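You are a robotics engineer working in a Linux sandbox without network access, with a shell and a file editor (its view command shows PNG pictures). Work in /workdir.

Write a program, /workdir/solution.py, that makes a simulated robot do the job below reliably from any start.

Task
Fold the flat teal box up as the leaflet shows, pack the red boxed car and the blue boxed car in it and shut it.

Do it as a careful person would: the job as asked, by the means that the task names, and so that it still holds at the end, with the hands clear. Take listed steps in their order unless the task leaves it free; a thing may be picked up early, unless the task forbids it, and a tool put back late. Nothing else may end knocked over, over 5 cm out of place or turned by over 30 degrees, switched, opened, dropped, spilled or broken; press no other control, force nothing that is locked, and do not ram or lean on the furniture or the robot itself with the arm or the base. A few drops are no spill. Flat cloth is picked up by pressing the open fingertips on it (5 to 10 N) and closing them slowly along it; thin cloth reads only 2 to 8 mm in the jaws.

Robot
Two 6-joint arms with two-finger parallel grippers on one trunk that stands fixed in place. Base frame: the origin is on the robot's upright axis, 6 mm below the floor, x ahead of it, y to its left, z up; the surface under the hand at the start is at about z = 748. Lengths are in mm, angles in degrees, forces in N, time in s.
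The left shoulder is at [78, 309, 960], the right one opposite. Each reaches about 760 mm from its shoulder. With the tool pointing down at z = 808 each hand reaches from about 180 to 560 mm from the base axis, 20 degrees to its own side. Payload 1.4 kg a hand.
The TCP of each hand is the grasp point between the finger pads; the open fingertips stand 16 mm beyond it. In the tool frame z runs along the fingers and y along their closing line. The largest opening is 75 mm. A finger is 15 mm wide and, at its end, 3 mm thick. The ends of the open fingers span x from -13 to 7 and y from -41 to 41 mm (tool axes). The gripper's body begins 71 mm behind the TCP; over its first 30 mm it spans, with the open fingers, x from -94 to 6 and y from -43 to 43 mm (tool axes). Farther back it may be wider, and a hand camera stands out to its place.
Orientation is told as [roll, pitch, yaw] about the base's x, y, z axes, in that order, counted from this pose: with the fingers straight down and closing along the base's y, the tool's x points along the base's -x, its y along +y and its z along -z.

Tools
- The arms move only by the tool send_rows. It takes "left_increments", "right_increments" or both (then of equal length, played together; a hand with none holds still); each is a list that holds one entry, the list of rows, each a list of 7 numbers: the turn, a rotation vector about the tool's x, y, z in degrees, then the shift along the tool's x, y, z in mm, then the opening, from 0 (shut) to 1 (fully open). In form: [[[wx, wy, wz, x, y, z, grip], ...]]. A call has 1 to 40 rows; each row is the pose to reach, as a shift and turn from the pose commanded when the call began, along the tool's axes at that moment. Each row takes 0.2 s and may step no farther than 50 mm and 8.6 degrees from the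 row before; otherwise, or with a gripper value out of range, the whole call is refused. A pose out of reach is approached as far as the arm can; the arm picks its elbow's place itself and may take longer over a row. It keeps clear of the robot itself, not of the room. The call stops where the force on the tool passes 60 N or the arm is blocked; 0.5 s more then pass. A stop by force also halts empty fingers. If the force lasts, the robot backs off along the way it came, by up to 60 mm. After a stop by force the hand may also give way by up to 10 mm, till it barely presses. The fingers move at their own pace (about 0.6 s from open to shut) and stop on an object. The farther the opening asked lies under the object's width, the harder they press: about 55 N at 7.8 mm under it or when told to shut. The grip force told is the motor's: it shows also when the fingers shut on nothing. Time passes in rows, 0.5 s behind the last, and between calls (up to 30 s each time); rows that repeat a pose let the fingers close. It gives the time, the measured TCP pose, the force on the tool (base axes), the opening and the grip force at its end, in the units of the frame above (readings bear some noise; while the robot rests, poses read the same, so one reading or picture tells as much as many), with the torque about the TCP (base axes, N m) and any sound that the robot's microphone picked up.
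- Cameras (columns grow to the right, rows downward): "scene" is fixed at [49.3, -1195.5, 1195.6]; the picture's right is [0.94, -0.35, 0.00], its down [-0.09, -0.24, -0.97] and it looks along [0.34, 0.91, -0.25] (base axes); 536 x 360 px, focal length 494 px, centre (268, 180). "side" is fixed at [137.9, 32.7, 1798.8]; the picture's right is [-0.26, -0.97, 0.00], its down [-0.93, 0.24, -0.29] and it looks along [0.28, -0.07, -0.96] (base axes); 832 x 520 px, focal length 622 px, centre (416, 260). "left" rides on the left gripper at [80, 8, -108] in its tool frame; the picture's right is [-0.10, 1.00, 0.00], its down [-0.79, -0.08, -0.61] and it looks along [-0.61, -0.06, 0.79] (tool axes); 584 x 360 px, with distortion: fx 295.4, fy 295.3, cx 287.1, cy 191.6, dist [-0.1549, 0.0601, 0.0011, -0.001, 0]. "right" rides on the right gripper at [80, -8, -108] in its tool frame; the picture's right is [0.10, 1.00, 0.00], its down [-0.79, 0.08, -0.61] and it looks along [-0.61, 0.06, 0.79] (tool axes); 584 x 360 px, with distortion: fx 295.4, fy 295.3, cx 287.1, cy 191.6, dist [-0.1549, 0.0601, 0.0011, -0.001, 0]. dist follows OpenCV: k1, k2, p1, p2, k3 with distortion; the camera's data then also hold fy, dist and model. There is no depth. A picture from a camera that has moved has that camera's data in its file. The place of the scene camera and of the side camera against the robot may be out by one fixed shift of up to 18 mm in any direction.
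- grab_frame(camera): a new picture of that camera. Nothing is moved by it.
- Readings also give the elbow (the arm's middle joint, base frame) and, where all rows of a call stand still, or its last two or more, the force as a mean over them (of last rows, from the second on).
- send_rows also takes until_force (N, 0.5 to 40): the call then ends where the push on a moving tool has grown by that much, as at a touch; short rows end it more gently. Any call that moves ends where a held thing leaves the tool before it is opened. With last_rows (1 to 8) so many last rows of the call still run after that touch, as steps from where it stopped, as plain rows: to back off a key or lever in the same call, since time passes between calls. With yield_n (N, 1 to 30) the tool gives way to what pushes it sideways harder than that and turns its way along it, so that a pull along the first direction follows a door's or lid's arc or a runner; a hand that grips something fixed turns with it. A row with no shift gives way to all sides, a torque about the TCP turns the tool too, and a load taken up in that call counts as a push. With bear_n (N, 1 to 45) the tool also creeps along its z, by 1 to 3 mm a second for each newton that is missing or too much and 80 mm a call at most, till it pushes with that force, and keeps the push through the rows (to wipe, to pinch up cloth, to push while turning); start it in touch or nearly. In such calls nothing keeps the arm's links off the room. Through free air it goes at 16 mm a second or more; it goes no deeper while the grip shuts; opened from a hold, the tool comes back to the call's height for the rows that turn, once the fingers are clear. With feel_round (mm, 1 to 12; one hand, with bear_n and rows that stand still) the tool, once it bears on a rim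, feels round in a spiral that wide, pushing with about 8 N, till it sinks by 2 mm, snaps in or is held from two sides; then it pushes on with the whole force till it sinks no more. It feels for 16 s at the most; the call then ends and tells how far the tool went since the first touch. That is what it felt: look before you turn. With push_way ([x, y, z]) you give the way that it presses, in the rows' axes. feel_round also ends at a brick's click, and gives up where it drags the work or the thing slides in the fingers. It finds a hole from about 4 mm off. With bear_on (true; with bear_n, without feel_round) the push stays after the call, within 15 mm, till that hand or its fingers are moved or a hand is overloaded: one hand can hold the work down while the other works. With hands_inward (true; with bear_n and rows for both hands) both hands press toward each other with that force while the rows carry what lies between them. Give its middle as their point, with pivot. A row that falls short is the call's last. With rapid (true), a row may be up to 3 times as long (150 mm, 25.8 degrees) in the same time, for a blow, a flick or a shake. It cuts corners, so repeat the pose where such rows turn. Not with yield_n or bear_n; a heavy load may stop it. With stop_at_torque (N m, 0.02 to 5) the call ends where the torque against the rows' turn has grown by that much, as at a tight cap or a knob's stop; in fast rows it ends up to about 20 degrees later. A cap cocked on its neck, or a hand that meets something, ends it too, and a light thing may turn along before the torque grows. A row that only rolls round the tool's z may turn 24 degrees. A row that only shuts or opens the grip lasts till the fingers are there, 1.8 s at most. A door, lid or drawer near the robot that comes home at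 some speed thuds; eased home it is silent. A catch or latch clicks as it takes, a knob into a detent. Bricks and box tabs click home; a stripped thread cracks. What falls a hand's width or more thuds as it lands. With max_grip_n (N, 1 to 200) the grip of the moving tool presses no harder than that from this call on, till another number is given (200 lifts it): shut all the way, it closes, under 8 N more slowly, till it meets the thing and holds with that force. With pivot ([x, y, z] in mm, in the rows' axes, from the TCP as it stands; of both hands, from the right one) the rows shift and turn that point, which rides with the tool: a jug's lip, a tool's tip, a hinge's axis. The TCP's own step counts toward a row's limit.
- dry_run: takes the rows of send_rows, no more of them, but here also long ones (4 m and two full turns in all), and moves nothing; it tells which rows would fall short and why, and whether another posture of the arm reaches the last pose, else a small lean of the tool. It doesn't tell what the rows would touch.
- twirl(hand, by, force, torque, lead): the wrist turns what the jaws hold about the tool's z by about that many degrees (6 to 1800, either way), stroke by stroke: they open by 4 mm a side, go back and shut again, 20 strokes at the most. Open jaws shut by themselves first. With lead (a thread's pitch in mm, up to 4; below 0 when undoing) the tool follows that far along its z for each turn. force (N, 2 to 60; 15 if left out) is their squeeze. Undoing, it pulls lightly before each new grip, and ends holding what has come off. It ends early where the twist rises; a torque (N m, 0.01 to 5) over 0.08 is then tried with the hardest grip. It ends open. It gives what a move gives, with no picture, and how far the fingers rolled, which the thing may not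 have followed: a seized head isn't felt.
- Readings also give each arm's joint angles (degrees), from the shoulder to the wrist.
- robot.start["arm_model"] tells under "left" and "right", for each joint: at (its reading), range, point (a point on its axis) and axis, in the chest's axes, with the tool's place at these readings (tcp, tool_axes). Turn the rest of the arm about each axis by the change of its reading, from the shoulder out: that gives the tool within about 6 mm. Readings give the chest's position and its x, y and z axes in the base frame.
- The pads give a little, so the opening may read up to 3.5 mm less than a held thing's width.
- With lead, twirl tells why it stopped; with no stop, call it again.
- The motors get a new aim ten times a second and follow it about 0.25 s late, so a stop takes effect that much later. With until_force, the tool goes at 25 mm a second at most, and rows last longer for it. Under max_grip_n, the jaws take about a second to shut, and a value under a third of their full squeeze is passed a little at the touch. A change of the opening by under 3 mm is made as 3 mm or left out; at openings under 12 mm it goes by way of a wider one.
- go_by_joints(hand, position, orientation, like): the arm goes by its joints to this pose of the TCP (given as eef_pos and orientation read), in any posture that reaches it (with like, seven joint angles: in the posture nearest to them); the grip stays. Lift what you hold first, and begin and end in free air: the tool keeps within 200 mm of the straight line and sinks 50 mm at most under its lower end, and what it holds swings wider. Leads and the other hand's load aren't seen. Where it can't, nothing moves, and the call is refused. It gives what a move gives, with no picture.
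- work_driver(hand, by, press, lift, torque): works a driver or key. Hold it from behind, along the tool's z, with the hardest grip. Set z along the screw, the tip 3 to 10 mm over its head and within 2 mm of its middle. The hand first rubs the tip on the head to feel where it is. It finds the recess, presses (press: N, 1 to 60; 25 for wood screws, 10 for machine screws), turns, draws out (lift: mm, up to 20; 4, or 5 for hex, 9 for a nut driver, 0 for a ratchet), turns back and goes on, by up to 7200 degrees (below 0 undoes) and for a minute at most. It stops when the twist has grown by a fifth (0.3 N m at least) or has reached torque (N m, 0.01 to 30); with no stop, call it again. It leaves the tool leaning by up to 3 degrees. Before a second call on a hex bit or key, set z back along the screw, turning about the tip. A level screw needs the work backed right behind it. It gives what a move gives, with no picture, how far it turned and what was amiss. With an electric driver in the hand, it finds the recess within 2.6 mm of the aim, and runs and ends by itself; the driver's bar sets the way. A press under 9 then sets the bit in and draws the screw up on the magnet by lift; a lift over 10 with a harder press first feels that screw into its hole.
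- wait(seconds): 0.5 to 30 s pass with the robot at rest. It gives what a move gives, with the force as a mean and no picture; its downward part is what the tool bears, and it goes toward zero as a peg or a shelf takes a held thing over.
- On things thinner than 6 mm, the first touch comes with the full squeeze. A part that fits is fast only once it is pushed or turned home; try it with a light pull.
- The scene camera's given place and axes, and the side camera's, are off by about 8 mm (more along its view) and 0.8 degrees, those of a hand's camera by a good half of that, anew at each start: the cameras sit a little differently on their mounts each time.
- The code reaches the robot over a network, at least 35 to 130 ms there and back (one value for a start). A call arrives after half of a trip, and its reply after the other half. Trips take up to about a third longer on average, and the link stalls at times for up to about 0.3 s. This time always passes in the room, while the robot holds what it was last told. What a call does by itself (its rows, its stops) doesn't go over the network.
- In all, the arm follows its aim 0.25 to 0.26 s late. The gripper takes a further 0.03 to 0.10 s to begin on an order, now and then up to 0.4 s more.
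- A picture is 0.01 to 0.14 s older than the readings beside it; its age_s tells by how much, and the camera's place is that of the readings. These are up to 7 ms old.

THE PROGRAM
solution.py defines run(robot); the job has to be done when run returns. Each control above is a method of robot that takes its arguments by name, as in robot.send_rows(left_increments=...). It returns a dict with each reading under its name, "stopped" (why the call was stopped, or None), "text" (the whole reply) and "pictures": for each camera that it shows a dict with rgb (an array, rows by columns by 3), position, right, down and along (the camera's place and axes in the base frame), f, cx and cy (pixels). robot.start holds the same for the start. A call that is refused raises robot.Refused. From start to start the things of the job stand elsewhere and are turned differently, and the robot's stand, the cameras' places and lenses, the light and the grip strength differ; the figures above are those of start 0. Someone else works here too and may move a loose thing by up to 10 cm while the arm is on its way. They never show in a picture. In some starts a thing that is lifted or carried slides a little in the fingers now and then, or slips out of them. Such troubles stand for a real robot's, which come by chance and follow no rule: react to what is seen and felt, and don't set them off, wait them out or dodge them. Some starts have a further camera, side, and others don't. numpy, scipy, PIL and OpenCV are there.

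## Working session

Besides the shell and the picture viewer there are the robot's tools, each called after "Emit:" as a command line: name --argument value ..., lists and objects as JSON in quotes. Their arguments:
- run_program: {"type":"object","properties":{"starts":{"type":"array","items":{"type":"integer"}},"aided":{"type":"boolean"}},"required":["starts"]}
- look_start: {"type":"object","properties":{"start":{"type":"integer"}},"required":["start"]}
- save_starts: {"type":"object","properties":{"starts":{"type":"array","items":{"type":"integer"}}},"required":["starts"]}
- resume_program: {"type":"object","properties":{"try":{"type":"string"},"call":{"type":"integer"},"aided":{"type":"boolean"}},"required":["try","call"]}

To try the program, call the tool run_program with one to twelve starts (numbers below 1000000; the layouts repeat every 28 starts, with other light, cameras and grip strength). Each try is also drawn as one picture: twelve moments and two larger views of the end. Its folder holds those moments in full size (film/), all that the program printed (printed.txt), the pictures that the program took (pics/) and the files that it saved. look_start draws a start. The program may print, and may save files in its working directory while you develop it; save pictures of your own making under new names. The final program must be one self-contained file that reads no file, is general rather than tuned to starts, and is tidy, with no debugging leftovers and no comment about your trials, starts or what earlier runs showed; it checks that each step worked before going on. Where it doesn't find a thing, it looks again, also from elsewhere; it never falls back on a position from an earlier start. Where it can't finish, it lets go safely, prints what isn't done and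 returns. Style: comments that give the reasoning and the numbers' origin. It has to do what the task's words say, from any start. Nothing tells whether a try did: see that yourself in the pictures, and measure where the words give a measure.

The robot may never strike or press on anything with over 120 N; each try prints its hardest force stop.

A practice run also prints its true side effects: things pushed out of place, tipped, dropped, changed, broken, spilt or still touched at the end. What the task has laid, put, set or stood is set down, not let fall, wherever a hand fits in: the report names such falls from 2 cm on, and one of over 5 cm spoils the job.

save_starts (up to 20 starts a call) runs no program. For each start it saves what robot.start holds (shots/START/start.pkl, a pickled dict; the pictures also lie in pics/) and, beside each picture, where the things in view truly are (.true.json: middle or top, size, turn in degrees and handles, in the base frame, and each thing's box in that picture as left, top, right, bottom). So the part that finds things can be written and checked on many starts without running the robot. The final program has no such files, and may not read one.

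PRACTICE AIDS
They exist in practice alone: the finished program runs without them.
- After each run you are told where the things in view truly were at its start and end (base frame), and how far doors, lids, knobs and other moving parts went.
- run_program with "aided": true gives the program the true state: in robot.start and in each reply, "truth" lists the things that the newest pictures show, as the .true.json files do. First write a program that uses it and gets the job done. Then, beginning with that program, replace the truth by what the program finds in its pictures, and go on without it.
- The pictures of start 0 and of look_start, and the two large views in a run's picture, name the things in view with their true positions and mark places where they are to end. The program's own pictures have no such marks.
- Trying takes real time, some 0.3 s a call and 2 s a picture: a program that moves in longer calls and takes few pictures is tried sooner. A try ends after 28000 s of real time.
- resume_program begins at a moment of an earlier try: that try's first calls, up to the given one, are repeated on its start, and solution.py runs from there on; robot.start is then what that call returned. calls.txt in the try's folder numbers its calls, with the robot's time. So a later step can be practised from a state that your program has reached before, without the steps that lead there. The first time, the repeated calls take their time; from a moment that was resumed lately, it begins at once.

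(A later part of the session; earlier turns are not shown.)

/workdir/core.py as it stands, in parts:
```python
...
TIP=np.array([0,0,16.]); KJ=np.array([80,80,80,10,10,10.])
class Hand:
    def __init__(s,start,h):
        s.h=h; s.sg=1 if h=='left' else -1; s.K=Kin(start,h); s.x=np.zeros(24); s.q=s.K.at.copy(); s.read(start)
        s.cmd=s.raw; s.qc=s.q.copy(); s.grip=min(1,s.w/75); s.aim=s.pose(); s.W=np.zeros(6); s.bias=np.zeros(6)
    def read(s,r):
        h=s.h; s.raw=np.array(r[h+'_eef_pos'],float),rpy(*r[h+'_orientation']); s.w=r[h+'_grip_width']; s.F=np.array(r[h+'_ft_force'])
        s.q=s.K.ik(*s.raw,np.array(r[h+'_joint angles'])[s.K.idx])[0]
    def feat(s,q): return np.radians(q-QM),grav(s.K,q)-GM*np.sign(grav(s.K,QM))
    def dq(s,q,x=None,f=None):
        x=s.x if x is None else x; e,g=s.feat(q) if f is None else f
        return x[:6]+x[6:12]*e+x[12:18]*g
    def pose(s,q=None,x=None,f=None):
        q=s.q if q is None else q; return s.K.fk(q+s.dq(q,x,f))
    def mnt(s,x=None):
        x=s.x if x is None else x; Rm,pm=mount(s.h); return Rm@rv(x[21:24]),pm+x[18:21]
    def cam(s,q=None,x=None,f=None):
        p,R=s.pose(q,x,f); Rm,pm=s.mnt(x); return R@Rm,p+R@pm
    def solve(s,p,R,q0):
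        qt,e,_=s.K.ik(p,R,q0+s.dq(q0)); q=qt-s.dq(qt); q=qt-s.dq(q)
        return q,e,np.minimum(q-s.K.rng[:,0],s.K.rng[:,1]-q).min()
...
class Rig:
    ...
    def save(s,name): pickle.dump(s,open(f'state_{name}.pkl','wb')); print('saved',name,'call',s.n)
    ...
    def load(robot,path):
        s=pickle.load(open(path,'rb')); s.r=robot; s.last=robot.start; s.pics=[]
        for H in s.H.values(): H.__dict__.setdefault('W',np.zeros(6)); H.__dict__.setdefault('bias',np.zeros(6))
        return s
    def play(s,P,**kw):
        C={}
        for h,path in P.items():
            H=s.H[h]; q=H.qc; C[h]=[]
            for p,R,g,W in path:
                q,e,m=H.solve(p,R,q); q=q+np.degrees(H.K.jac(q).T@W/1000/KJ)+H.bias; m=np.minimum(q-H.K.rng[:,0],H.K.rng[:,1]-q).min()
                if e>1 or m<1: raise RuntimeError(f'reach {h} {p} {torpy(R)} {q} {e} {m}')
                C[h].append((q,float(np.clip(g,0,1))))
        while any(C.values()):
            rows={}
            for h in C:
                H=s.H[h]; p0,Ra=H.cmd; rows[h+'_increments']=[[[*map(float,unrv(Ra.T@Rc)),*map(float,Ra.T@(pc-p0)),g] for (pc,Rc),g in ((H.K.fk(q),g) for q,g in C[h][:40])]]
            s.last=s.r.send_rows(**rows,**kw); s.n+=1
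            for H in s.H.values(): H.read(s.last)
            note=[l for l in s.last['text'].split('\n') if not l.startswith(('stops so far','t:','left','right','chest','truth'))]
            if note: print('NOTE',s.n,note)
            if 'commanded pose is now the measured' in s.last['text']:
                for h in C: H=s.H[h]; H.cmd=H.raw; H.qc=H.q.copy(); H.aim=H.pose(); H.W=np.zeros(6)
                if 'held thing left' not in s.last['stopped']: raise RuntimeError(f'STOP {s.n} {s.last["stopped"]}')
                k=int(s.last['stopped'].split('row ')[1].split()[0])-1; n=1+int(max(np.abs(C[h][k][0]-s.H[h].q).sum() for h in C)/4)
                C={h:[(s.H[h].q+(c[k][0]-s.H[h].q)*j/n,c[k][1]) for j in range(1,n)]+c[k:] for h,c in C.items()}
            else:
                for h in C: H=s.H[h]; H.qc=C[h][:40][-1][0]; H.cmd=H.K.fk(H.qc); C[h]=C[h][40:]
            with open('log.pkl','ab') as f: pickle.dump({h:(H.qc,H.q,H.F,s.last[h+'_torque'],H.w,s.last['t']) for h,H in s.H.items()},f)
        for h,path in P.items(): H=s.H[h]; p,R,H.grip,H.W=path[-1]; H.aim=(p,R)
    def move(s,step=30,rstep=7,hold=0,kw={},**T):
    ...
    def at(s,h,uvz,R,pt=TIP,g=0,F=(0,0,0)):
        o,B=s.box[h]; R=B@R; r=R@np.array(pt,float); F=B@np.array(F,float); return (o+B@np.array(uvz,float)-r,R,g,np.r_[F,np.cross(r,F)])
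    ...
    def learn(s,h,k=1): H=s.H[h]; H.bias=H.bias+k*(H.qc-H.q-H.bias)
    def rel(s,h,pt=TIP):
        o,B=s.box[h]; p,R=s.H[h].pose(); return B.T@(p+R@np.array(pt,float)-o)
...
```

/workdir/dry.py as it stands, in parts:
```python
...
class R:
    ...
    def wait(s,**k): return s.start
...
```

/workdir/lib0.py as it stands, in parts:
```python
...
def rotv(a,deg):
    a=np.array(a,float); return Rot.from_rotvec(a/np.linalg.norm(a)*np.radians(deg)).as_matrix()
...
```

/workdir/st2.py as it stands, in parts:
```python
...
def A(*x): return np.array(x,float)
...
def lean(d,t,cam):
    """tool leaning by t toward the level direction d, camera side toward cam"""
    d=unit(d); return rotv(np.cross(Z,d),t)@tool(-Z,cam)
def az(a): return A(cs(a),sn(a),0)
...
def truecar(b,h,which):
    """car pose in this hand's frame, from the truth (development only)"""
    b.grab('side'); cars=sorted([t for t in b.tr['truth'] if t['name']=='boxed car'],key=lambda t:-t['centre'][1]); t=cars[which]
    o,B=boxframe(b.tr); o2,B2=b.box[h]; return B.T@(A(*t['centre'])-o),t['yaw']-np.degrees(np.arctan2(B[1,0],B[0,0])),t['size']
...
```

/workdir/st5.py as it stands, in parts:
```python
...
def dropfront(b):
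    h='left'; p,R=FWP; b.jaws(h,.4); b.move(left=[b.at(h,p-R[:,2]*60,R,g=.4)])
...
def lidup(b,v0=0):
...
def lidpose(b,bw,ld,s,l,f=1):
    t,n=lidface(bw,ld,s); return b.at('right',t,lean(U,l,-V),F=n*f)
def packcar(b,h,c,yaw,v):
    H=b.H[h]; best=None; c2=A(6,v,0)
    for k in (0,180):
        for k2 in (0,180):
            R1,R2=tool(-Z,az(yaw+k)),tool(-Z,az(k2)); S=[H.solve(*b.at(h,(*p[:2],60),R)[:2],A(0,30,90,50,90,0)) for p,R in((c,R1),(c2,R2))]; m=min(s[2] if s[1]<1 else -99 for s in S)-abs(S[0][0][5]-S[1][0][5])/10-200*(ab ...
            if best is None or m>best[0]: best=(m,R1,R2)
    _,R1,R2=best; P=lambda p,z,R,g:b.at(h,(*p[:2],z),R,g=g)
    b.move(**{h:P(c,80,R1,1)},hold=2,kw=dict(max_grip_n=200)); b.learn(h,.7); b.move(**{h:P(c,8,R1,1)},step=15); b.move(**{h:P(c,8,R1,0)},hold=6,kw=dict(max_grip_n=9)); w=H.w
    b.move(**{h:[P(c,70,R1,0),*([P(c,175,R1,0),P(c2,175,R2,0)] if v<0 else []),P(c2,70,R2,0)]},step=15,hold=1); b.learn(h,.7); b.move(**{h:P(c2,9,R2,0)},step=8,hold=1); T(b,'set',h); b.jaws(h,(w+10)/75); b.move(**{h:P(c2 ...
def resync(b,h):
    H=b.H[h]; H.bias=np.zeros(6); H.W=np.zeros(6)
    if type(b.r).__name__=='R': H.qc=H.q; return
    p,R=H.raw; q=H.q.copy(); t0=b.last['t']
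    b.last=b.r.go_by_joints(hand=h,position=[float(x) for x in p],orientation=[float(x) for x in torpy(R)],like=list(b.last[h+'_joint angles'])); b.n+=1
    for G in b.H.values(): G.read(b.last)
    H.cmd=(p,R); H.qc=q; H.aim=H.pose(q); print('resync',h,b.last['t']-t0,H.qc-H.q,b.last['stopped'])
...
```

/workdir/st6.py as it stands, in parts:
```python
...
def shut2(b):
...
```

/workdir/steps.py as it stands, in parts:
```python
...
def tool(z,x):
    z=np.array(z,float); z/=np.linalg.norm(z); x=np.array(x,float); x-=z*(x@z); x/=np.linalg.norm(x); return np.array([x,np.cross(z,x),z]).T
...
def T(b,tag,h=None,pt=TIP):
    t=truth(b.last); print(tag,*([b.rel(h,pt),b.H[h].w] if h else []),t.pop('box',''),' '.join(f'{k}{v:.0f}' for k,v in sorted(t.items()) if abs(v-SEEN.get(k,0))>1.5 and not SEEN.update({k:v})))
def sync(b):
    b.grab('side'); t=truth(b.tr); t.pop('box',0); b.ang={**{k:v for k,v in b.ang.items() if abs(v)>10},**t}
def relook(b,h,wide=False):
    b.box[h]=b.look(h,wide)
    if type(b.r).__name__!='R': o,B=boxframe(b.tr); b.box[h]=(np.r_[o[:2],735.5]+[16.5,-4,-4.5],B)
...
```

```bash
cd /workdir && cat > lg2.py <<'EOF'
import pickle,sys
from core import *
f=open(sys.argv[1]+'/log.pkl','rb'); L=[]
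while 1:
    try: L.append(pickle.load(f))
    except EOFError: break
b=pickle.load(open(sys.argv[2],'rb')); h=sys.argv[3]; H=b.H[h]
for d in L[int(sys.argv[4]):int(sys.argv[5])]:
    qc,q,F,tq,w,t=d[h]; H.q=q; H.qc=qc; print(t,b.rel(h,(0,w/2,16)),b.rel(h,(0,-w/2,16)),w,qc-q)
EOF
python lg2.py runs/047_start6 runs/047_start6/state_fl.pkl right -12 1000; echo; python lg2.py runs/047_start6 runs/047_start6/state_fl.pkl right 20 40; echo;  python lg2.py runs/047_start6 runs/047_start6/state_fl.pkl right -58 -52
```

```text
796.1 [206.7   0.8  66.3] [281.4   0.6  62. ] 74.9 [-0.9  2.   0.5  0.5 -1.2 -0.7]
797.8 [210.8   1.7  21.2] [285.6   1.4  16.6] 74.9 [-0.7  2.7  1.  -0.4 -1.3 -0.6]
801.2 [212.7   0.3   3.1] [287.2   0.5   0.8] 74.5 [-1.2  9.1  3.5 -8.8  4.1 -1. ]
807.9 [213.1   0.2   3.2] [286.4   0.4   0.9] 73.3 [-0.7  9.   3.7 -8.9  3.8 -0.6]
810.3 [210.8   0.2   4. ] [258.7  -0.1  21.1] 50.9 [-0.1  9.   3.2 -9.8 -3.4  2.4]
814.3 [211.9  -2.2  19.7] [271.4  -2.2  34.7] 61.4 [-0.6  1.8  0.5  0.4 -1.4 -0.5]
815.9 [211.   -1.9  63.7] [286.   -1.8  58.8] 75.1 [-0.5  1.9  0.3  0.6 -1.2 -0.2]
817.6 [209.3   2.6  20.9] [284.2   3.1  15.9] 75.1 [-0.5  2.5  1.  -0.3 -1.   0.1]
821.0 [212.8   0.1   3. ] [287.5  -0.1   0.7] 74.7 [-1.   9.   3.4 -8.6  4.3 -0.7]
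827.6 [213.1   0.    3.1] [286.3  -0.1   0.9] 73.3 [-0.5  9.   3.4 -8.6  3.9 -0.3]
830.0 [210.1   0.1   4.2] [258.1  -0.6  21.7] 51.1 [-0.1  9.   3.1 -9.7 -3.5  2.4]
834.0 [211.3  -3.7  19.9] [270.9  -3.9  35.5] 61.6 [-0.7  1.7  0.5  0.1 -1.7 -0.6]

493.3 [ 193.2 -113.    63.8] [192.1 -38.   67.8] 75.1 [ 0.1 -0.3  0.3 -0.5  0.1 -0.1]
495.0 [ 191.9 -108.5   12.6] [190.5 -33.6  17.7] 75.1 [ 0.1  0.1  0.4 -0.6  0.1  0. ]
498.4 [ 192.6 -114.1    1.1] [190.7 -39.6   3.6] 74.5 [ 0.2  5.8  4.2  0.9 -7.9  0.5]
505.0 [ 193.6 -113.     0.5] [191.8 -46.9   1.4] 66.1 [ 0.2  5.8  3.7 -0.2 -7.4  0.5]
507.4 [189.7 -87.8  23.3] [188.4 -41.5   4.6] 50.0 [ -0.3   6.2   1.5 -13.1  -4.1  -2.7]
511.4 [190.3 -91.2  41.4] [188.9 -29.8  26.6] 63.2 [-0.1 -0.1  1.1 -0.7 -0.   0.1]
513.0 [ 192.3 -106.2   65.6] [190.9 -31.3  71. ] 75.1 [ 0.2 -0.1  0.6 -0.3 -0.   0.2]
514.7 [ 191.3 -106.7   14.1] [190.  -31.8  19.9] 75.1 [ 0.3  0.6  0.6 -0.3 -0.1  0.2]
518.1 [ 193.8 -114.7    1.7] [191.9 -40.4   4.8] 74.3 [ 0.3  6.5  4.1  1.3 -8.7  0.7]
524.7 [ 193.6 -113.8    1.5] [192.  -50.4   2.7] 63.4 [ 0.1  6.6  3.4  0.2 -8.   0.5]
527.1 [190.9 -92.4  23.8] [189.9 -45.3   4.5] 50.9 [ -0.6   6.6   1.3 -13.   -5.3  -3.1]
531.1 [190.4 -92.8  43. ] [189.2 -30.6  28.6] 63.9 [-0.2  0.7  1.  -0.3 -1.  -0.2]
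532.7 [ 191.5 -106.7   66.4] [189.9 -32.1  72.6] 74.9 [ 0.1  0.8  0.5  0.3 -0.7  0.3]
534.4 [ 191.3 -108.3   15.8] [189.7 -33.7  21.9] 74.9 [-0.2  1.8  0.1  0.1 -1.2  0.2]
537.8 [ 194.2 -115.5    0.7] [192.7 -41.2   2.6] 74.3 [ 0.3  7.   4.4  0.9 -9.1  0.8]
544.4 [ 194.2 -115.3    0.2] [192.8 -48.3   1. ] 67.0 [ 0.   7.2  3.5  0.3 -8.6  0.6]
546.8 [191.3 -94.9  26.2] [190.2 -42.4   4.3] 56.9 [ -0.7   7.6   1.4 -13.3  -5.8  -2.8]
550.8 [190.4 -99.7  42.3] [189.6 -33.5  25.8] 68.2 [-0.2  1.2  1.  -0.3 -1.1 -0.2]
552.4 [ 191.3 -109.2   65.2] [190.2 -34.3  70.2] 75.1 [-0.2  1.4  0.4  0.1 -1.1  0.1]
554.1 [ 191.2 -106.4   14.1] [190.3 -31.5  19.6] 75.1 [-0.3  1.9  0.7 -0.3 -1.3 -0.3]

625.0 [188.7  46.2  18.1] [187.9 121.   13.7] 74.9 [-0.4  2.4  0.8 -0.2 -1.2 -0.5]
628.4 [188.6  45.8   3.9] [187.5 119.6  -0.7] 74.0 [ -0.5   9.6   3.7 -11.5  -5.8  -1.4]
635.0 [188.8  50.2   2.7] [187.9 112.9  -0.6] 62.8 [ -0.4   9.7   3.5 -10.2  -5.9  -1.3]
637.4 [191.7  43.9   0.1] [190.9  90.6  17. ] 49.7 [-0.1  8.7  5.6  4.2 -7.8  1.9]
641.6 [192.8  45.1  23.7] [191.  103.7  38.6] 60.5 [-0.4  2.4 -0.1  0.7 -1.8  0.3]
643.2 [191.   46.1  69. ] [189.4 121.1  64.5] 75.1 [-0.4  2.3  0.6  0.2 -1.6 -0.2]
```

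```bash
cd /workdir && cat >> st6.py <<'EOF'
def crease3(b,h,nm,c,n,L,cam,peak,want,N=13,Fd=28,dwell=0):
    H=b.H[h]; c=A(*c,0); R0_=tool(-Z,cam); ax=np.cross(n,Z); side=-np.sign(R0_[:,1]@n); a0=-3.7; d=33
    def P(al,w,z=3,F=0,g=None): return b.at(h,c-n*d+Z*z,rotv(ax,al)@R0_,(0,side*(w/2+1),16),(w if g is None else max(g,0))/75,(0,0,-F))
    S=lambda t:T(b,t,h,(0,side*H.w/2,16))
    for i in range(4):
        b.move(**{h:[P(a0,75,70)]},hold=2,kw=dict(max_grip_n=200)); b.learn(h,.7); relook(b,h,i==0); phi0=b.ang.get(nm,0)
        if type(b.r).__name__=='R': phi0=[0,45,90][i]
        if phi0>want: return
        d=min(L+7,69-L*cs(phi0)); hh=L*sn(phi0); amax=np.interp(phi0,[10,45],[44,26])
        def geo(al):
            dl=np.degrees(np.arcsin(min(.97,(hh+d*sn(al+2.7))/L))); return d*cs(al)+L*cs(dl)+1.5*sn(dl),dl
        w0=geo(a0)[0]; wo=min(75,w0+12)
        b.move(**{h:[P(a0,wo,16)]},step=15,hold=1); b.learn(h,.7); b.move(**{h:[P(a0,wo),P(a0,wo,3,4),P(a0,w0-2,3,4),P(a0,w0-2,3,5),P(a0+1,w0,3,Fd,w0-2),P(a0+1,w0,3,Fd,w0-12)]},step=6,kw=dict(max_grip_n=N)); S('shut')
        b.move(**{h:[P(a,geo(a)[0]-2,3,Fd,geo(a)[0]-12) for a in np.linspace(a0+1,amax,int((amax-a0)/3)+1)[1:]]},hold=1); S('top')
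        w1=H.w
        if geo(amax)[1]>65:
            we=d*sn(180-peak)/sn(180-peak+amax) if peak>150 else d*cs(amax)+L*cs(peak-amax)+1.5
            if we<28: b.move(**{h:[P(amax,w,3,Fd,w-4) for w in np.linspace(w1,28,int(abs(w1-28)/4)+2)[1:]]},hold=1); w1=28
            if we<w1: b.move(**{h:[P(amax,w,3,Fd,w-5) for w in np.linspace(w1,we,int(abs(w1-we)/4)+2)[1:]]},hold=2,kw=dict(max_grip_n=18)); S('over'); w1=H.w
            if dwell: b.r.wait(seconds=dwell); b.n+=1
        w2=min(75,max(58,w1+18))
        b.move(**{h:[P(amax,w,3,Fd*f) for w,f in zip(np.linspace(w1,w2,9)[1:],np.linspace(1,0,8))]+[P(amax-12,w2,25)]},step=15,kw=dict(max_grip_n=200)); S('open')
    raise RuntimeError(nm)
EOF
cat > solution.py <<'EOF'
import sys; sys.path.insert(0,'/workdir')
from st6 import *
def run(robot):
    b=Rig.load(robot,'/workdir/runs/047_start6/state_be.pkl'); sync(b); dry=type(robot).__name__=='R'
    b.move(right=b.at('right',(170,-30,110),lean(U,10,az(270)),g=1))
    crease3(b,'right','RW',(190,-71.8),-V,35,U,172,88)
    crease3(b,'right','LW',(190,71.8),V,35,U,172,88); b.save('w')
    crease3(b,'right','FL',(240.5,0),U,36,-V,125,56); b.save('fl')
    relook(b,'left'); lidup(b)
    b.move(right=[lidpose(b,a,0,s,l,0) for a,s,l in((80,85,28),(60,105,38),(40,125,38),(40,150,20))],step=15); T(b,'rest')
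    dropfront(b); resync(b,'left'); resync(b,'right')
    c,y,_=truecar(b,'left',0) if not dry else (A(-60,230,0),68,0); packcar(b,'left',c,y,31)
    Rs=lean(az(150),20,-V); b.move(left=b.at('left',(-150,30,90),Rs,g=1))
    b.move(right=[b.at('right',(280,-90,130),lean(U,10,-V))])
    c,y,_=truecar(b,'right',1) if not dry else (A(360,-140,0),0,0); b.move(right=b.at('right',(*c[:2],100),tool(-Z,az(-60)),g=1))
    packcar(b,'right',c,y,-31,); b.move(right=b.at('right',(6,-31,190),tool(-Z,az(-20)),g=1)); b.move(right=b.at('right',(200,-31,190),tool(-Z,-V),g=1));  b.save('cars'); sync(b)
    if dry: b.ang.update(BW=45,FL=65)
    shut2(b)
EOF
python dry.py
```

```text
(6, 84) right k14/17 tip[190. -59.  24.] q[ 36.  73.  53. 101.  81. -81.] e0 m-13 shelf141 hands96 table49 room82
(13,) left k13/14 tip[-150.   30.   90.] q[  1.  12. 131.  44.  69.  15.] e0 m44 shelf54 hands329 table134 room2
(16, 69) right k4/5 tip[ 360. -140.    8.] q[   7.   20.  141.   22.   90. -107.] e0 m11 shelf78 hands394 table86 room-20
(16, 70) right k0/45 tip[ 360. -140.   20.] q[   7.   18.  140.   25.   90. -107.] e0 m11 shelf78 hands394 table98 room-8
(16,) right k3/4 tip[  6. -31. 190.] q[ 62.  45.  52.  86.  90. -33.] e0 m2 shelf83 hands76 table268 room196
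(18, 48) left k4/8 tip[-87.   0.  34.] q[ 13.  23. 136.  24.  65.  29.] e0 m39 shelf8 hands321 table71 room45
(18, 52) left k2/12 tip[-100.    0.   40.] q[ 11.  21. 137.  25.  65.  26.] e0 m38 shelf4 hands119 table77 room49
dry done
```

```bash
cd /workdir && python -c "
import geo
K=geo.KK['right']; print(K.rng.T,K.at,K.pt,K.ax,K.tcp); print(geo.KK['left'].rng.T)"
```

```text
[[-148.  -88.    2.  -88.    2. -118.]
 [ 173.  118.  175.   88.  178.  118.]] [-39.    4.6  90.7  83.9  90.6 -38.8] [[  60.  -299.9  919.1]
 [  75.5 -312.5  960. ]
 [  92.1 -325.9 1223.1]
 [ 285.8 -483.  1260.3]
 [ 317.4 -508.6 1186.9]
 [ 286.9 -484.3 1151. ]] [[ 0.   0.   1. ]
 [ 0.6  0.8  0. ]
 [ 0.6  0.8  0. ]
 [ 0.6  0.8  0. ]
 [-0.8  0.6 -0. ]
 [ 0.  -0.  -1. ]] [ 243.5 -486.4 1019.8]
[[-148.  -88.    2.  -88.    2. -118.]
 [ 173.  118.  175.   88.  178.  118.]]
```

```bash
cd /workdir && sed -i 's/amax=np.interp(phi0,\[10,45\],\[44,26\])/amax=np.interp(phi0,[25,45],[29 if nm=="RW" else 38,26])/; s/h=.right.; Rs=lean(az(150),24,-V); bw/h="right"; Rs=lean(az(130),22,-V); bw/' st6.py && python dry.py
```

```text
(13,) left k13/14 tip[-150.   30.   90.] q[  1.  12. 131.  44.  69.  15.] e0 m44 shelf54 hands329 table134 room2
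(16, 69) right k4/5 tip[ 360. -140.    8.] q[   7.   20.  141.   22.   90. -107.] e0 m11 shelf78 hands394 table86 room-20
(16, 70) right k0/45 tip[ 360. -140.   20.] q[   7.   18.  140.   25.   90. -107.] e0 m11 shelf78 hands394 table98 room-8
(16,) right k3/4 tip[  6. -31. 190.] q[ 62.  45.  52.  86.  90. -33.] e0 m2 shelf83 hands76 table268 room196
dry done
```

Emit:
resume_program --try "047_start6" --call 270 --aided true

```text
start 6: the program ran to its end; ended at 785 s after 121 calls; force stops 0; side effects: none; picture: runs/048_start6/film.png
truly, at the start (base frame, mm): flat teal box middle [438.0, -33.0, 737.0], turned -83.0 degrees; boxed car middle [379.0, 178.0, 750.0], turned -63.0 degrees; flat teal box inside top [440.0, -33.0, 738.0], turned -83.0 degrees; boxed car middle [303.0, -311.0, 751.0], turned -69.0 degrees; carburetor middle [279.0, -494.0, 747.0], turned -96.0 degrees; block battery middle [338.0, 425.0, 745.0], turned -96.0 degrees; knurled top nut middle [337.0, 501.0, 746.0], turned 174.0 degrees; battery cover middle [329.0, 346.0, 747.0], turned -96.0 degrees; crank pulley middle [293.0, -415.0, 744.0], turned -96.0 degrees; square mast middle [473.0, 370.0, 815.0], turned -96.0 degrees; white lamp pod middle [344.0, 591.0, 747.0], turned -96.0 degrees; finned valve cover middle [388.0, -506.0, 745.0], turned -96.0 degrees; intake manifold middle [402.0, -427.0, 746.0], turned -96.0 degrees; start tree base middle [487.0, 539.0, 754.0], turned -96.0 degrees; model engine leaflet middle [551.0, -656.0, 868.0], turned -96.0 degrees
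truly, at the end (base frame, mm): flat teal box middle [304.0, 83.0, 737.0], turned -156.0 degrees; boxed car middle [327.0, 69.0, 753.0], turned -75.0 degrees; flat teal box inside top [304.0, 81.0, 738.0], turned -156.0 degrees; boxed car middle [264.0, 58.0, 753.0], turned -66.0 degrees; flat teal box wall top middle [277.0, 143.0, 780.0], turned to 89.2 degrees (shut 90.0, open 0.0); flat teal box front wall middle [276.0, 146.0, 758.0], turned to 89.3 degrees (shut 90.0, open 0.0); flat teal box inner wall middle [279.0, 140.0, 759.0], turned to 89.8 degrees (shut 90.0, open 0.0); flat teal box right front ear middle [232.0, 123.0, 759.0], turned to 89.5 degrees (shut 90.0, open 0.0); flat teal box lid middle [373.0, -74.0, 767.0], turned to -1.4 degrees (shut 90.0, open 0.0); flat teal box left side middle [373.0, 114.0, 758.0], turned to 91.8 degrees (shut 90.0, open 0.0); flat teal box right lid wing middle [306.0, -102.0, 783.0], turned to 88.5 degrees (shut 90.0, open 0.0); flat teal box left lid wing middle [436.0, -45.0, 783.0], turned to 98.5 degrees (shut 90.0, open 0.0); flat teal box right side middle [233.0, 52.0, 758.0], turned to 89.0 degrees (shut 90.0, open 0.0); flat teal box lid flap middle [400.0, -134.0, 801.0], turned to 60.8 degrees (shut 90.0, open 0.0); flat teal box back wall middle [340.0, 1.0, 743.0], turned to 17.1 degrees (shut 90.0, open 0.0); flat teal box left back ear middle [378.0, 43.0, 757.0], turned to 87.5 degrees (shut 90.0, open 0.0)
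truly, parts that move: flat teal box front wall turns from 90 (shut) to 0 (open) degrees: 89.3 at the start, 89.3 to 90.5 on the way, 89.3 at the end; flat teal box inner wall turns from 90 (shut) to 0 (open) degrees: 88.1 at the start, 88.1 to 90.3 on the way, 89.8 at the end; flat teal box wall top turns from 90 (shut) to 0 (open) degrees: 90.9 at the start, 89.2 to 90.9 on the way, 89.2 at the end; flat teal box right front ear turns from 90 (shut) to 0 (open) degrees: 89.5 at the start, 89.5 to 90 on the way, 89.5 at the end; flat teal box left side turns from 90 (shut) to 0 (open) degrees: 89.5 at the start, 89.5 to 91.8 on the way, 91.8 at the end; flat teal box right side turns from 90 (shut) to 0 (open) degrees: 89.2 at the start, 89 to 89.2 on the way, 89 at the end; flat teal box back wall turns from 90 (shut) to 0 (open) degrees: -0 at the start, -1.7 to 88.8 on the way, 17.1 at the end; flat teal box left back ear turns from 90 (shut) to 0 (open) degrees: -35 at the start, -35 to 172 on the way, 87.5 at the end
 0.   73.7] [201.   -3.9  71. ] 0.0 [307.0, 79.0, 740.0, -67.0, 2] BW19 LID13
45 [159.7   0.  105.5] [164.  -3. 106.] 0.0 [307.0, 81.0, 739.0, -67.0, 1] 
70 [105.2   0.  124.2] [104.9  -3.9 125.3] 0.0 [307.0, 81.0, 738.0, -67.0, 1] BW64
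92 [ 58.3   0.  118.9] [ 56.8  -3.2 125.2] 0.0 [307.0, 81.0, 738.0, -67.0, 1] BW89 LID10
saved up call 334
rest [307.0, 81.0, 738.0, -67.0, 0] LID1
resync left 0.7000000000000455 [-0.1 -0.1 -0.1  0.1 -0.1 -0.1] None
resync right 0.7999999999999545 [ 0.1  0.  -0.1  0.2  0.   0.1] None
set [12.7 31.9 21.1] 32.9 [309.0, 82.0, 737.0, -66.0, 0] BW35 LBE88 LS92
set [  5.8 -32.8  13.7] 33.1 [309.0, 82.0, 737.0, -66.0, 0] 
saved cars call 361
65 0 [138.    0.  140.3] [130.4  -0.8 142.5] 57.8 [304.0, 81.0, 737.0, -66.0, 0] BW33
91 8 [ 56.5   0.  143.7] [ 52.2  -4.4 141.7] 57.8 [304.0, 81.0, 737.0, -66.0, 0] 
91 20 [ 46.8   0.  111.1] [ 41.6  -0.7 110.7] 57.8 [304.0, 81.0, 737.0, -66.0, 0] 
91 38 [38.6  0.  87.1] [35.2 -1.  86.3] 57.8 [304.0, 81.0, 737.0, -66.0, 0] 
91 55 [29.1  0.  75.4] [29.6 -1.3 69.8] 57.8 [304.0, 81.0, 737.0, -66.0, 0] 
90 68 [24.2  0.  66.6] [25.2 -2.2 60.6] 57.8 [304.0, 81.0, 737.0, -66.0, 0] BW28
saved half call 375
68 62 5.0 [-66.9   0.   83.3] [-65.2   1.2  84.5] 0.0 [304.0, 81.0, 737.0, -66.0, 0] 
   rear [73.8 -1.7 30.9]
68 76 5.0 [-63.9   0.   79.2] [-40.8  11.4  82.1] 0.0 [304.0, 81.0, 737.0, -66.0, 0] 
   rear [55.  -4.1 35.4]
68 108 5.0 [-54.9   0.   73.8] [-33.   11.6  77. ] 0.0 [304.0, 81.0, 737.0, -66.0, 0] 
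   rear [55.  -4.1 35.4]
68 108 2.0 [-54.9   0.   73.8] [-41.6   6.4  76.2] 0.0 [304.0, 81.0, 737.0, -66.0, 0] 
   rear [61.8 -3.7 32.4]
73 106 2.0 [-57.6   0.   63. ] [-44.3   4.4  67.7] 0.0 [304.0, 81.0, 737.0, -66.0, 0] 
   rear [61.5 -2.5 31.5]
79 103 2.0 [-59.9   0.   49.8] [-45.5   4.3  54.2] 0.0 [304.0, 81.0, 737.0, -66.0, 0] 
   rear [61.1 -1.9 27.7]
eased [-62.9   1.9  48.3] 0.0 [304.0, 81.0, 737.0, -66.0, 0] BW25 LID-1
   rear [71.4 -2.8 16.2]
pressed [24.8 -3.1 35.2] 57.6 [304.0, 83.0, 737.0, -66.0, 0] BW13
pressed [26.7 -2.4 33.6] 57.6 [304.0, 83.0, 737.0, -66.0, 0] BW10
pressed [26.8 -2.5 32.8] 57.8 [304.0, 83.0, 737.0, -66.0, 0] 
saved shut call 386
off [304.0, 83.0, 737.0, -66.0, 0] BW17
{'WT': 89.2, 'FW': 89.3, 'IW': 89.8, 'RFE': 89.5, 'LID': -1.4, 'LS': 91.8, 'RW': 88.5, 'LW': 98.5, 'RS': 89.0, 'FL': 60.8, 'BW': 17.1, 'RBE': 102.5}
{'WT': 89.2, 'FW': 89.3, 'IW': 89.8, 'RFE': 89.5, 'LID': -1.4, 'LS': 91.8, 'RW': 88.5, 'LW': 98.5, 'RS': 89.0, 'FL': 60.8, 'BW': 17.1, 'LBE': 87.5}
```

```bash
cd /workdir && head -32 runs/048_start6/printed.txt | cut -c1-110
```

```text
shut [192.5 -53.7  -0.6] 62.1 [296.0, 77.0, 737.0, -67.0, 0] FW89 IW90 LBE102 LS90 RBE103 RS89 WT91
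top [188.  -45.1   4.3] 52.9 [296.0, 77.0, 737.0, -67.0, 0] RW60
open [190.1 -37.5  21.9] 71.5 [296.0, 77.0, 737.0, -67.0, 0] RW27
shut [192.3 -49.3  -0.6] 67.0 [296.0, 77.0, 737.0, -67.0, 0] 
top [189.1 -41.4   3.8] 33.1 [296.0, 77.0, 737.0, -67.0, 0] RW110
over [188.9 -41.    3.6] 8.6 [296.0, 77.0, 737.0, -67.0, 0] RW166
open [189.7 -35.4  22.1] 58.3 [296.0, 77.0, 737.0, -67.0, 0] RW88
shut [188.1  41.5   2.7] 63.5 [296.0, 77.0, 737.0, -67.0, 0] 
top [192.8  34.1  -2.9] 47.2 [296.0, 77.0, 737.0, -67.0, 0] LW75
open [190.9  36.3  19.3] 65.3 [296.0, 77.0, 737.0, -67.0, 0] LW36
shut [188.2  35.4   2.9] 62.1 [296.0, 76.0, 737.0, -67.0, 0] 
top [193.6  26.4  -2.7] 32.9 [296.0, 76.0, 737.0, -67.0, 0] LW116
NOTE 301 ['stopped in row 7 (right hand): the held thing left the tool; the commanded pose is now the measured
over [194.6  26.3  -3.1] 4.5 [298.0, 77.0, 737.0, -67.0, 0] LW172
open [192.1  13.9  11.9] 58.3 [297.0, 77.0, 737.0, -67.0, 0] LW100
saved w call 305
shut [215.6  -1.    2.9] 61.4 [297.0, 76.0, 737.0, -67.0, 0] LFE90
top [211.8  -1.4   3.9] 46.6 [297.0, 76.0, 737.0, -67.0, 0] FL74
open [204.   -1.3  20.6] 65.2 [297.0, 77.0, 737.0, -67.0, 0] FL35
shut [208.   -1.    2.9] 62.1 [298.0, 76.0, 737.0, -67.0, 0] BW-2
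top [204.1  -1.4   3.9] 30.2 [298.0, 76.0, 737.0, -67.0, 0] FL120
open [196.7  -3.9  22.4] 59.0 [298.0, 76.0, 737.0, -67.0, 0] FL62
saved fl call 319
tipped [-73.6  19.9  28.3] 8.8 [294.0, 79.0, 764.0, -66.0, 13] RFE90
under [218.5  -5.   18.2] 0.0 [294.0, 79.0, 764.0, -66.0, 13] 
down [218.5  -5.1  18.1] 0.0 [307.0, 79.0, 739.0, -67.0, 1] BW8 LID7
25 [198.2   0.   73.7] [201.   -3.9  71. ] 0.0 [307.0, 79.0, 740.0, -67.0, 2] BW19 LID13
45 [159.7   0.  105.5] [164.  -3. 106.] 0.0 [307.0, 81.0, 739.0, -67.0, 1] 
70 [105.2   0.  124.2] [104.9  -3.9 125.3] 0.0 [307.0, 81.0, 738.0, -67.0, 1] BW64
92 [ 58.3   0.  118.9] [ 56.8  -3.2 125.2] 0.0 [307.0, 81.0, 738.0, -67.0, 1] BW89 LID10
saved up call 334
rest [307.0, 81.0, 738.0, -67.0, 0] LID1
```

```bash
cd /workdir && sed -i 's/c2=A(6,v,0)/c2=A(-1,v,0)/' st5.py && cat > solution.py <<'EOF'
import sys; sys.path.insert(0,'/workdir')
from st6 import *
def run(robot):
    b=Rig.load(robot,'/workdir/runs/048_start6/state_up.pkl'); sync(b); dry=type(robot).__name__=='R'
    b.move(right=[lidpose(b,a,0,s,l,0) for a,s,l in((80,85,28),(60,105,38),(40,125,38),(40,150,20))],step=15); T(b,'rest')
    dropfront(b); resync(b,'left'); resync(b,'right'); relook(b,'left'); relook(b,'right')
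    c,y,_=truecar(b,'left',0) if not dry else (A(-60,230,0),68,0); packcar(b,'left',c,y,31)
    Rs=lean(az(150),20,-V); b.move(left=b.at('left',(-150,30,90),Rs,g=1))
    b.move(right=[b.at('right',(280,-90,130),lean(U,10,-V))]); relook(b,'right')
    c,y,_=truecar(b,'right',1) if not dry else (A(360,-140,0),0,0); b.move(right=b.at('right',(*c[:2],100),tool(-Z,az(-60)),g=1))
    packcar(b,'right',c,y,-31,); b.move(right=b.at('right',(6,-31,190),tool(-Z,az(-20)),g=1)); b.move(right=b.at('right',(200,-31,190),tool(-Z,-V),g=1));  b.save('cars'); sync(b)
    if dry: b.ang.update(BW=45,FL=65)
    shut2(b)
EOF
```

```text
(no output)
```

Emit:
resume_program --try "048_start6" --call 334 --aided true

```text
start 6: the program crashed; ended at 696 s after 29 calls; force stops 0; side effects: boxed car was let fall 3 cm into its place; picture: runs/049_start6/film.png
truly, at the start (base frame, mm): flat teal box middle [438.0, -33.0, 737.0], turned -83.0 degrees; boxed car middle [379.0, 178.0, 750.0], turned -63.0 degrees; flat teal box inside top [440.0, -33.0, 738.0], turned -83.0 degrees; boxed car middle [303.0, -311.0, 751.0], turned -69.0 degrees; carburetor middle [279.0, -494.0, 747.0], turned -96.0 degrees; block battery middle [338.0, 425.0, 745.0], turned -96.0 degrees; knurled top nut middle [337.0, 501.0, 746.0], turned 174.0 degrees; battery cover middle [329.0, 346.0, 747.0], turned -96.0 degrees; crank pulley middle [293.0, -415.0, 744.0], turned -96.0 degrees; square mast middle [473.0, 370.0, 815.0], turned -96.0 degrees; white lamp pod middle [344.0, 591.0, 747.0], turned -96.0 degrees; finned valve cover middle [388.0, -506.0, 745.0], turned -96.0 degrees; intake manifold middle [402.0, -427.0, 746.0], turned -96.0 degrees; start tree base middle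 [487.0, 539.0, 754.0], turned -96.0 degrees; model engine leaflet middle [551.0, -656.0, 868.0], turned -96.0 degrees
truly, at the end (base frame, mm): flat teal box middle [307.0, 81.0, 737.0], turned -157.0 degrees; boxed car middle [335.0, 96.0, 753.0], turned -67.0 degrees; flat teal box inside top [308.0, 80.0, 738.0], turned -157.0 degrees; boxed car middle [274.0, 70.0, 753.0], turned -66.0 degrees; flat teal box right side middle [237.0, 51.0, 758.0], turned to 89.2 degrees (shut 90.0, open 0.0); flat teal box wall top middle [281.0, 142.0, 780.0], turned to 89.2 degrees (shut 90.0, open 0.0); flat teal box right back ear middle [282.0, 5.0, 758.0], turned to 102.5 degrees (shut 90.0, open 0.0); flat teal box right front ear middle [235.0, 122.0, 759.0], turned to 89.5 degrees (shut 90.0, open 0.0); flat teal box inner wall middle [282.0, 138.0, 759.0], turned to 89.8 degrees (shut 90.0, open 0.0); flat teal box front wall middle [280.0, 145.0, 758.0], turned to 89.3 degrees (shut 90.0, open 0.0); flat teal box back wall middle [341.0, 2.0, 749.0], turned to 35.7 degrees (shut 90.0, open 0.0); flat teal box left back ear middle [380.0, 47.0, 758.0], turned to 102.3 degrees (shut 90.0, open 0.0); flat teal box left side middle [378.0, 112.0, 758.0], turned to 89.5 degrees (shut 90.0, open 0.0); battery cover middle [329.0, 346.0, 747.0], turned -96.0 degrees; flat teal box right lid wing middle [300.0, -84.0, 814.0], turned to 88.5 degrees (shut 90.0, open 0.0); flat teal box lid middle [369.0, -62.0, 799.0], turned to 0.1 degrees (shut 90.0, open 0.0)
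truly, parts that move: flat teal box front wall turns from 90 (shut) to 0 (open) degrees: 89.4 at the start, 89.3 to 90.5 on the way, 89.3 at the end; flat teal box inner wall turns from 90 (shut) to 0 (open) degrees: 89.9 at the start, 89.8 to 90.3 on the way, 89.8 at the end; flat teal box wall top turns from 90 (shut) to 0 (open) degrees: 90.7 at the start, 89.2 to 90.8 on the way, 89.2 at the end; flat teal box left back ear turns from 90 (shut) to 0 (open) degrees: 102.4 at the start, 102.3 to 102.4 on the way, 102.3 at the end; flat teal box left side turns from 90 (shut) to 0 (open) degrees: 89.5 at the start, 89.5 to 89.5 on the way, 89.5 at the end; flat teal box back wall turns from 90 (shut) to 0 (open) degrees: -0.3 at the start, -1.7 to 88.9 on the way, 35.7 at the end; flat teal box right back ear turns from 90 (shut) to 0 (open) degrees: 102.6 at the start, 102.5 to 102.6 on the way, 102.5 at the end; flat teal box right side turns from 90 (shut) to 0 (open) degrees: 89.2 at the start, 89.1 to 89.2 on the way, 89.2 at the end
rest [307.0, 81.0, 738.0, -67.0, 1] BW37 FL62 FW89 IW90 LBE102 LS90 LW99 RBE103 RS89 RW88 WT91
resync left 0.7000000000000455 [-0.  -0.1  0.   0.  -0.   0.1] None
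resync right 0.7999999999999545 [-0.   0.  -0.   0.1  0.  -0. ] None
set [ 0.9 31.7 11.3] 32.8 [307.0, 81.0, 737.0, -67.0, 0] BW36 LFE90 RFE90
set [ -1.9 -31.1  38.3] 32.9 [307.0, 81.0, 737.0, -67.0, 0] 
Traceback (most recent call last):
  File "solution.py", line 11, in run
    packcar(b,'right',c,y,-31,); b.move(right=b.at('right',(6,-31,190),tool(-Z,az(-20)),g=1)); b.move(right=b.at('right',(200,-31,190),tool(-Z,-V),g=1));  b.save('cars'); sync(b)
                                 ~~~~~~^^^^^^^^^^^^^^^^^^^^^^^^^^^^^^^^^^^^^^^^^^^^^^^^^^^^^^
  File "/workdir/core.py", line 85, in move
    s.play(P,**kw)
    ~~~~~~^^^^^^^^
  File "/workdir/core.py", line 55, in play
    if e>1 or m<1: raise RuntimeError(f'reach {h} {p} {torpy(R)} {q} {e} {m}')
                   ^^^^^^^^^^^^^^^^^^^^^^^^^^^^^^^^^^^^^^^^^^^^^^^^^^^^^^^^^^^
RuntimeError: reach right [297.3  59.4 937. ] [ 0.  0. 93.] [ 61.   48.6  46.   88.5  89.9 -33.5] 0.0008346348411902479 -0.49175926116991775
```

```bash
cd /workdir && python lg2.py runs/049_start6 runs/048_start6/state_up.pkl right -8 1000; ls runs/049_start6/pics | tail -5; tail -8 runs/049_start6/calls.txt | cut -c1-150
```

```text
674.9 [ 356.8 -184.6   80.3] [ 359.7 -109.5   80.1] 75.1 [ 0.1 -0.1  0.2 -0.3  0.  -0.1]
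676.5 [ 358.  -183.7    8.6] [ 360.4 -108.7    8.7] 75.1 [ 0.3  0.1  0.2 -0.3  0.1  0.3]
681.2 [ 358.7 -163.2    7.3] [ 359.7 -130.3    7.5] 32.9 [ 0.3 -0.  -0.2  0.4  0.   0.4]
690.0 [ -1.1 -36.8 147.9] [ -1.2  -3.9 148. ] 32.9 [ 0.2  0.5 -0.1 -0.3  0.2  0.2]
691.7 [ -1.2 -36.5  73.2] [-1.2 -3.6 73.1] 32.9 [ 0.3  0.2  0.4 -0.7  0.2  0.1]
693.3 [ -3.  -37.3  38.2] [-3.  -4.4 38.4] 32.9 [ 0.1  3.5  1.3 -4.5  0.2 -0.1]
694.1 [ -3.4 -42.6  37.4] [-3.5  0.2 37.5] 42.8 [ 0.   3.1  1.6 -4.8  0.2 -0. ]
695.7 [ -3.2 -43.9 102.7] [ -3.3  -1.1 102.4] 42.8 [-0.   1.2  3.6 -5.4  0.2 -0. ]
394_side.png
404_right.json
404_right.png
405_side.json
405_side.png
356 674.9 s send_rows
357 676.5 s send_rows
358 681.2 s send_rows
359 690.0 s send_rows
360 691.7 s send_rows
361 693.3 s send_rows
362 694.1 s send_rows
363 695.7 s send_rows
```

```bash
cd /workdir && sed -i "s/'t:','left','right','chest'/'t:','left_','right_','chest'/" core.py && python - <<'EOF'
import re
s=open('/workdir/core.py').read()
s=s.replace("            s.last=s.r.send_rows(**rows,**kw); s.n+=1\n","            if DRY:\n                d=s.r.dry_run(**rows); s.n+=1\n                if d['text'] not in DRY: DRY.append(d['text']); print('DRY',s.n,{k:v for k,v in d.items() if k not in('truth',)})\n            s.last=s.r.send_rows(**rows,**kw); s.n+=1\n").replace("class Hand:","DRY=[]\nclass Hand:")
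open('/workdir/core.py','w').write(s)
s=open('/workdir/solution.py').read()
s=s.replace("    packcar(b,'right',c,y,-31,); b.move(right=b.at('right',(6,-31,190),tool(-Z,az(-20)),g=1));","    b.save('red'); DRY.append(''); packcar(b,'right',c,y,-31,); print(b.last['text'][:1500]); return\n    b.move(right=b.at('right',(6,-31,170),tool(-Z,az(-20)),g=1));")
open('/workdir/solution.py','w').write(s)
EOF
sed -i 's/hh-15/hh-45/' dry.py; python dry.py
```

```text
(7, 69) left k4/5 tip[-60. 230.   8.] q[ 9. 63. 59. 62. 88.  4.] e0 m26 shelf203 hands270 table86 room3
(8,) left k13/14 tip[-150.   30.   90.] q[ -0.  13. 129.  45.  69.  16.] e0 m43 shelf56 hands329 table134 room-1
(11, 69) right k4/5 tip[ 360. -140.    8.] q[   7.   21.  140.   22.   90. -107.] e0 m11 shelf80 hands396 table86 room-20
(11, 70) right k8/9 tip[ -1. -31.   9.] q[ 64.  53.  80.  50.  90. -51.] e0 m38 shelf39 hands13 table87 room116
dry done
```

Emit:
resume_program --try "048_start6" --call 334 --aided true

```text
start 6: the program ran to its end; ended at 696 s after 37 calls; force stops 0; side effects: boxed car was let fall 3 cm into its place; picture: runs/050_start6/film.png
truly, at the start (base frame, mm): flat teal box middle [438.0, -33.0, 737.0], turned -83.0 degrees; boxed car middle [379.0, 178.0, 750.0], turned -63.0 degrees; flat teal box inside top [440.0, -33.0, 738.0], turned -83.0 degrees; boxed car middle [303.0, -311.0, 751.0], turned -69.0 degrees; carburetor middle [279.0, -494.0, 747.0], turned -96.0 degrees; block battery middle [338.0, 425.0, 745.0], turned -96.0 degrees; knurled top nut middle [337.0, 501.0, 746.0], turned 174.0 degrees; battery cover middle [329.0, 346.0, 747.0], turned -96.0 degrees; crank pulley middle [293.0, -415.0, 744.0], turned -96.0 degrees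; square mast middle [473.0, 370.0, 815.0], turned -96.0 degrees; white lamp pod middle [344.0, 591.0, 747.0], turned -96.0 degrees; finned valve cover middle [388.0, -506.0, 745.0], turned -96.0 degrees; intake manifold middle [402.0, -427.0, 746.0], turned -96.0 degrees; start tree base middle [487.0, 539.0, 754.0], turned -96.0 degrees; model engine leaflet middle [551.0, -656.0, 868.0], turned -96.0 degrees
truly, at the end (base frame, mm): flat teal box middle [307.0, 81.0, 737.0], turned -157.0 degrees; boxed car middle [335.0, 95.0, 753.0], turned -67.0 degrees; flat teal box inside top [308.0, 80.0, 738.0], turned -157.0 degrees; boxed car middle [274.0, 71.0, 753.0], turned -65.0 degrees; flat teal box right side middle [237.0, 51.0, 758.0], turned to 89.2 degrees (shut 90.0, open 0.0); flat teal box wall top middle [281.0, 142.0, 780.0], turned to 89.2 degrees (shut 90.0, open 0.0); flat teal box right back ear middle [282.0, 5.0, 758.0], turned to 102.6 degrees (shut 90.0, open 0.0); flat teal box right front ear middle [235.0, 122.0, 759.0], turned to 89.5 degrees (shut 90.0, open 0.0); flat teal box inner wall middle [283.0, 138.0, 759.0], turned to 89.8 degrees (shut 90.0, open 0.0); flat teal box front wall middle [280.0, 145.0, 758.0], turned to 89.3 degrees (shut 90.0, open 0.0); flat teal box back wall middle [342.0, 2.0, 749.0], turned to 35.0 degrees (shut 90.0, open 0.0); flat teal box left back ear middle [380.0, 47.0, 758.0], turned to 102.4 degrees (shut 90.0, open 0.0); flat teal box left side middle [378.0, 112.0, 758.0], turned to 89.5 degrees (shut 90.0, open 0.0); battery cover middle [329.0, 346.0, 747.0], turned -96.0 degrees; flat teal box right lid wing middle [300.0, -85.0, 813.0], turned to 88.5 degrees (shut 90.0, open 0.0); flat teal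 box lid middle [369.0, -63.0, 798.0], turned to 0.0 degrees (shut 90.0, open 0.0)
truly, parts that move: flat teal box front wall turns from 90 (shut) to 0 (open) degrees: 89.9 at the start, 89.3 to 89.9 on the way, 89.3 at the end; flat teal box inner wall turns from 90 (shut) to 0 (open) degrees: 89.9 at the start, 89.8 to 89.9 on the way, 89.8 at the end; flat teal box wall top turns from 90 (shut) to 0 (open) degrees: 90.8 at the start, 89.2 to 90.8 on the way, 89.2 at the end; flat teal box lid turns from 90 (shut) to 0 (open) degrees: 9.5 at the start, 0 to 9.5 on the way, 0 at the end; flat teal box lid flap turns from 90 (shut) to 0 (open) degrees: 61.5 at the start, 61.5 to 61.5 on the way, 61.5 at the end; flat teal box right lid wing turns from 90 (shut) to 0 (open) degrees: 88.5 at the start, 88.5 to 88.5 on the way, 88.5 at the end; flat teal box right front ear turns from 90 (shut) to 0 (open) degrees: 89.6 at the start, 89.5 to 89.6 on the way, 89.5 at the end; flat teal box left side turns from 90 (shut) to 0 (open) degrees: 89.5 at the start, 89.5 to 89.5 on the way, 89.5 at the end
tool's z of: [80.0, -160.0]"]
NOTE 351 ["left joints allow a turn about the tool's z of: [140.0, -110.0]"]
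NOTE 352 ["right joints allow a turn about the tool's z of: [130.0, -110.0]"]
NOTE 355 ["right joints allow a turn about the tool's z of: [180.0, -70.0]"]
saved red call 355
DRY 356 {'stopped': None, 'text': 'every row is in reach', 'every row is in reach': '', 'pictures': {}}
NOTE 357 ["right joints allow a turn about the tool's z of: [240.0, -10.0]"]
NOTE 359 ["right joints allow a turn about the tool's z of: [240.0, -10.0]"]
NOTE 361 ["right joints allow a turn about the tool's z of: [240.0, -10.0]"]
NOTE 363 ["right joints allow a turn about the tool's z of: [170.0, -60.0]"]
NOTE 365 ["right joints allow a turn about the tool's z of: [180.0, -60.0]"]
DRY 366 {'stopped': None, 'text': 'right hand would fall short: row 5, 6, 7, 8, 9 (row 5: the arm would meet the other arm; short by 8.0 mm and 0.0 degrees; no clear posture reaches the last pose from here; it does with the tool turned by [6.0, -14.0, 0.0] degrees about the base axes)', 'right hand would fall short': 'row 5, 6, 7, 8, 9 (row 5: the arm would meet the other arm; short by 8.0 mm and 0.0 degrees; no clear posture reaches the last pose from here; it does with the tool turned by [6.0, -14.0, 0.0] degrees about the base axes)', 'pictures': {}}
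NOTE 367 ['right hand out of reach, approached as far as the arm can: row 5 (row 5: the arm would meet the other arm; short by 8.0 mm and 0.0 degrees)', "right joints allow a turn about the tool's z of: [0.0, -60.0]"]
set [ -0.8 -31.3  38.9] 32.9 [307.0, 81.0, 737.0, -67.0, 0] 
NOTE 369 ["right joints allow a turn about the tool's z of: [0.0, -60.0]"]
NOTE 371 ["right joints allow a turn about the tool's z of: [170.0, -60.0]"]
t: 696.0
left_eef_pos: [276.0, 232.3, 841.8]
left_orientation: [-18.4, 12.7, 14.9]
left_ft_force: [1.9, -0.1, -0.8]
left_torque: [0.0, 0.0, -0.01]
left_grip_width: 74.9
left_finger_force: 0.0
left_joint angles: [-0.6, 15.1, 0.0, 126.7, 45.8, 69.1, 14.9]
left_elbow: [149.0, 301.1, 1215.0]
right_eef_pos: [280.4, 57.8, 853.2]
right_orientation: [2.8, 1.9, 114.7]
right_ft_force: [2.6, 4.8, -1.4]
right_torque: [0.12, -0.07, 0.03]
right_grip_width: 42.8
right_finger_force: 0.1
right_joint angles: [63.0, 46.9, 0.0, 68.0, 68.5, 89.8, -51.6]
right_elbow: [157.1, -110.0, 1140.1]
right joints allow a turn about the tool's z of: [170.0, -60.0]
chest position: [-0.0, 0.1, 960.0]
chest axes: [[1.0, 0.0, 0.0], [0.0, 1.0, 0.0], [0.0, 0.0, 1.0]]
```

```bash
cd /workdir && sed -i "s/'t:','left_','right_','chest'/'t:','left_','right_','left joints','right joints','chest'/; s/print('DRY',s.n,{k:v for k,v in d.items() if k not in('truth',)})/print('DRY',s.n,d['text'])/" core.py && sed -i 's/hh-45/hh-25/' dry.py && cat > solution.py <<'EOF'
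import sys; sys.path.insert(0,'/workdir')
from st6 import *
def run(robot):
    b=Rig.load(robot,'/workdir/runs/048_start6/state_up.pkl'); sync(b); dry=type(robot).__name__=='R'
    b.move(right=[lidpose(b,a,0,s,l,0) for a,s,l in((80,85,28),(60,105,38),(40,125,38),(40,150,20))],step=15); T(b,'rest')
    dropfront(b); relook(b,'left'); relook(b,'right')
    c,y,_=truecar(b,'left',0) if not dry else (A(-60,230,0),68,0); packcar(b,'left',c,y,31)
    Rs=lean(az(150),10,-V); b.move(left=b.at('left',(-170,110,160),Rs,g=1))
    b.move(right=[b.at('right',(280,-90,150),lean(U,10,-V))]); relook(b,'right')
    c,y,_=truecar(b,'right',1) if not dry else (A(360,-140,0),0,0); b.move(right=b.at('right',(*c[:2],100),tool(-Z,az(-60)),g=1))
    packcar(b,'right',c,y,-31,); b.move(right=b.at('right',(30,-31,170),lean(U,8,az(-20)),g=1)); b.move(right=b.at('right',(200,-31,180),tool(-Z,-V),g=1));  b.save('cars'); sync(b)
    if dry: b.ang.update(BW=35,FL=65)
    shut2(b)
EOF
python dry.py
```

```text
(7, 69) left k4/5 tip[-60. 230.   8.] q[ 9. 63. 59. 62. 88.  4.] e0 m26 shelf203 hands270 table86 room3
(8,) left k12/13 tip[-170.  110.  160.] q[ -4.  17. 103.  66.  79.  13.] e0 m22 shelf148 hands333 table222 room1
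(11, 69) right k4/5 tip[ 360. -140.    8.] q[   7.   21.  140.   22.   90. -107.] e0 m11 shelf80 hands447 table86 room-20
(11, 70) right k0/46 tip[ 360. -140.   20.] q[   7.   18.  140.   25.   90. -107.] e0 m11 shelf80 hands446 table98 room-8
(13, 47) left k0/8 tip[-158.   92.  147.] q[ -1.  17. 108.  64.  77.  15.] e0 m24 shelf133 hands281 table204 room7
dry done
```

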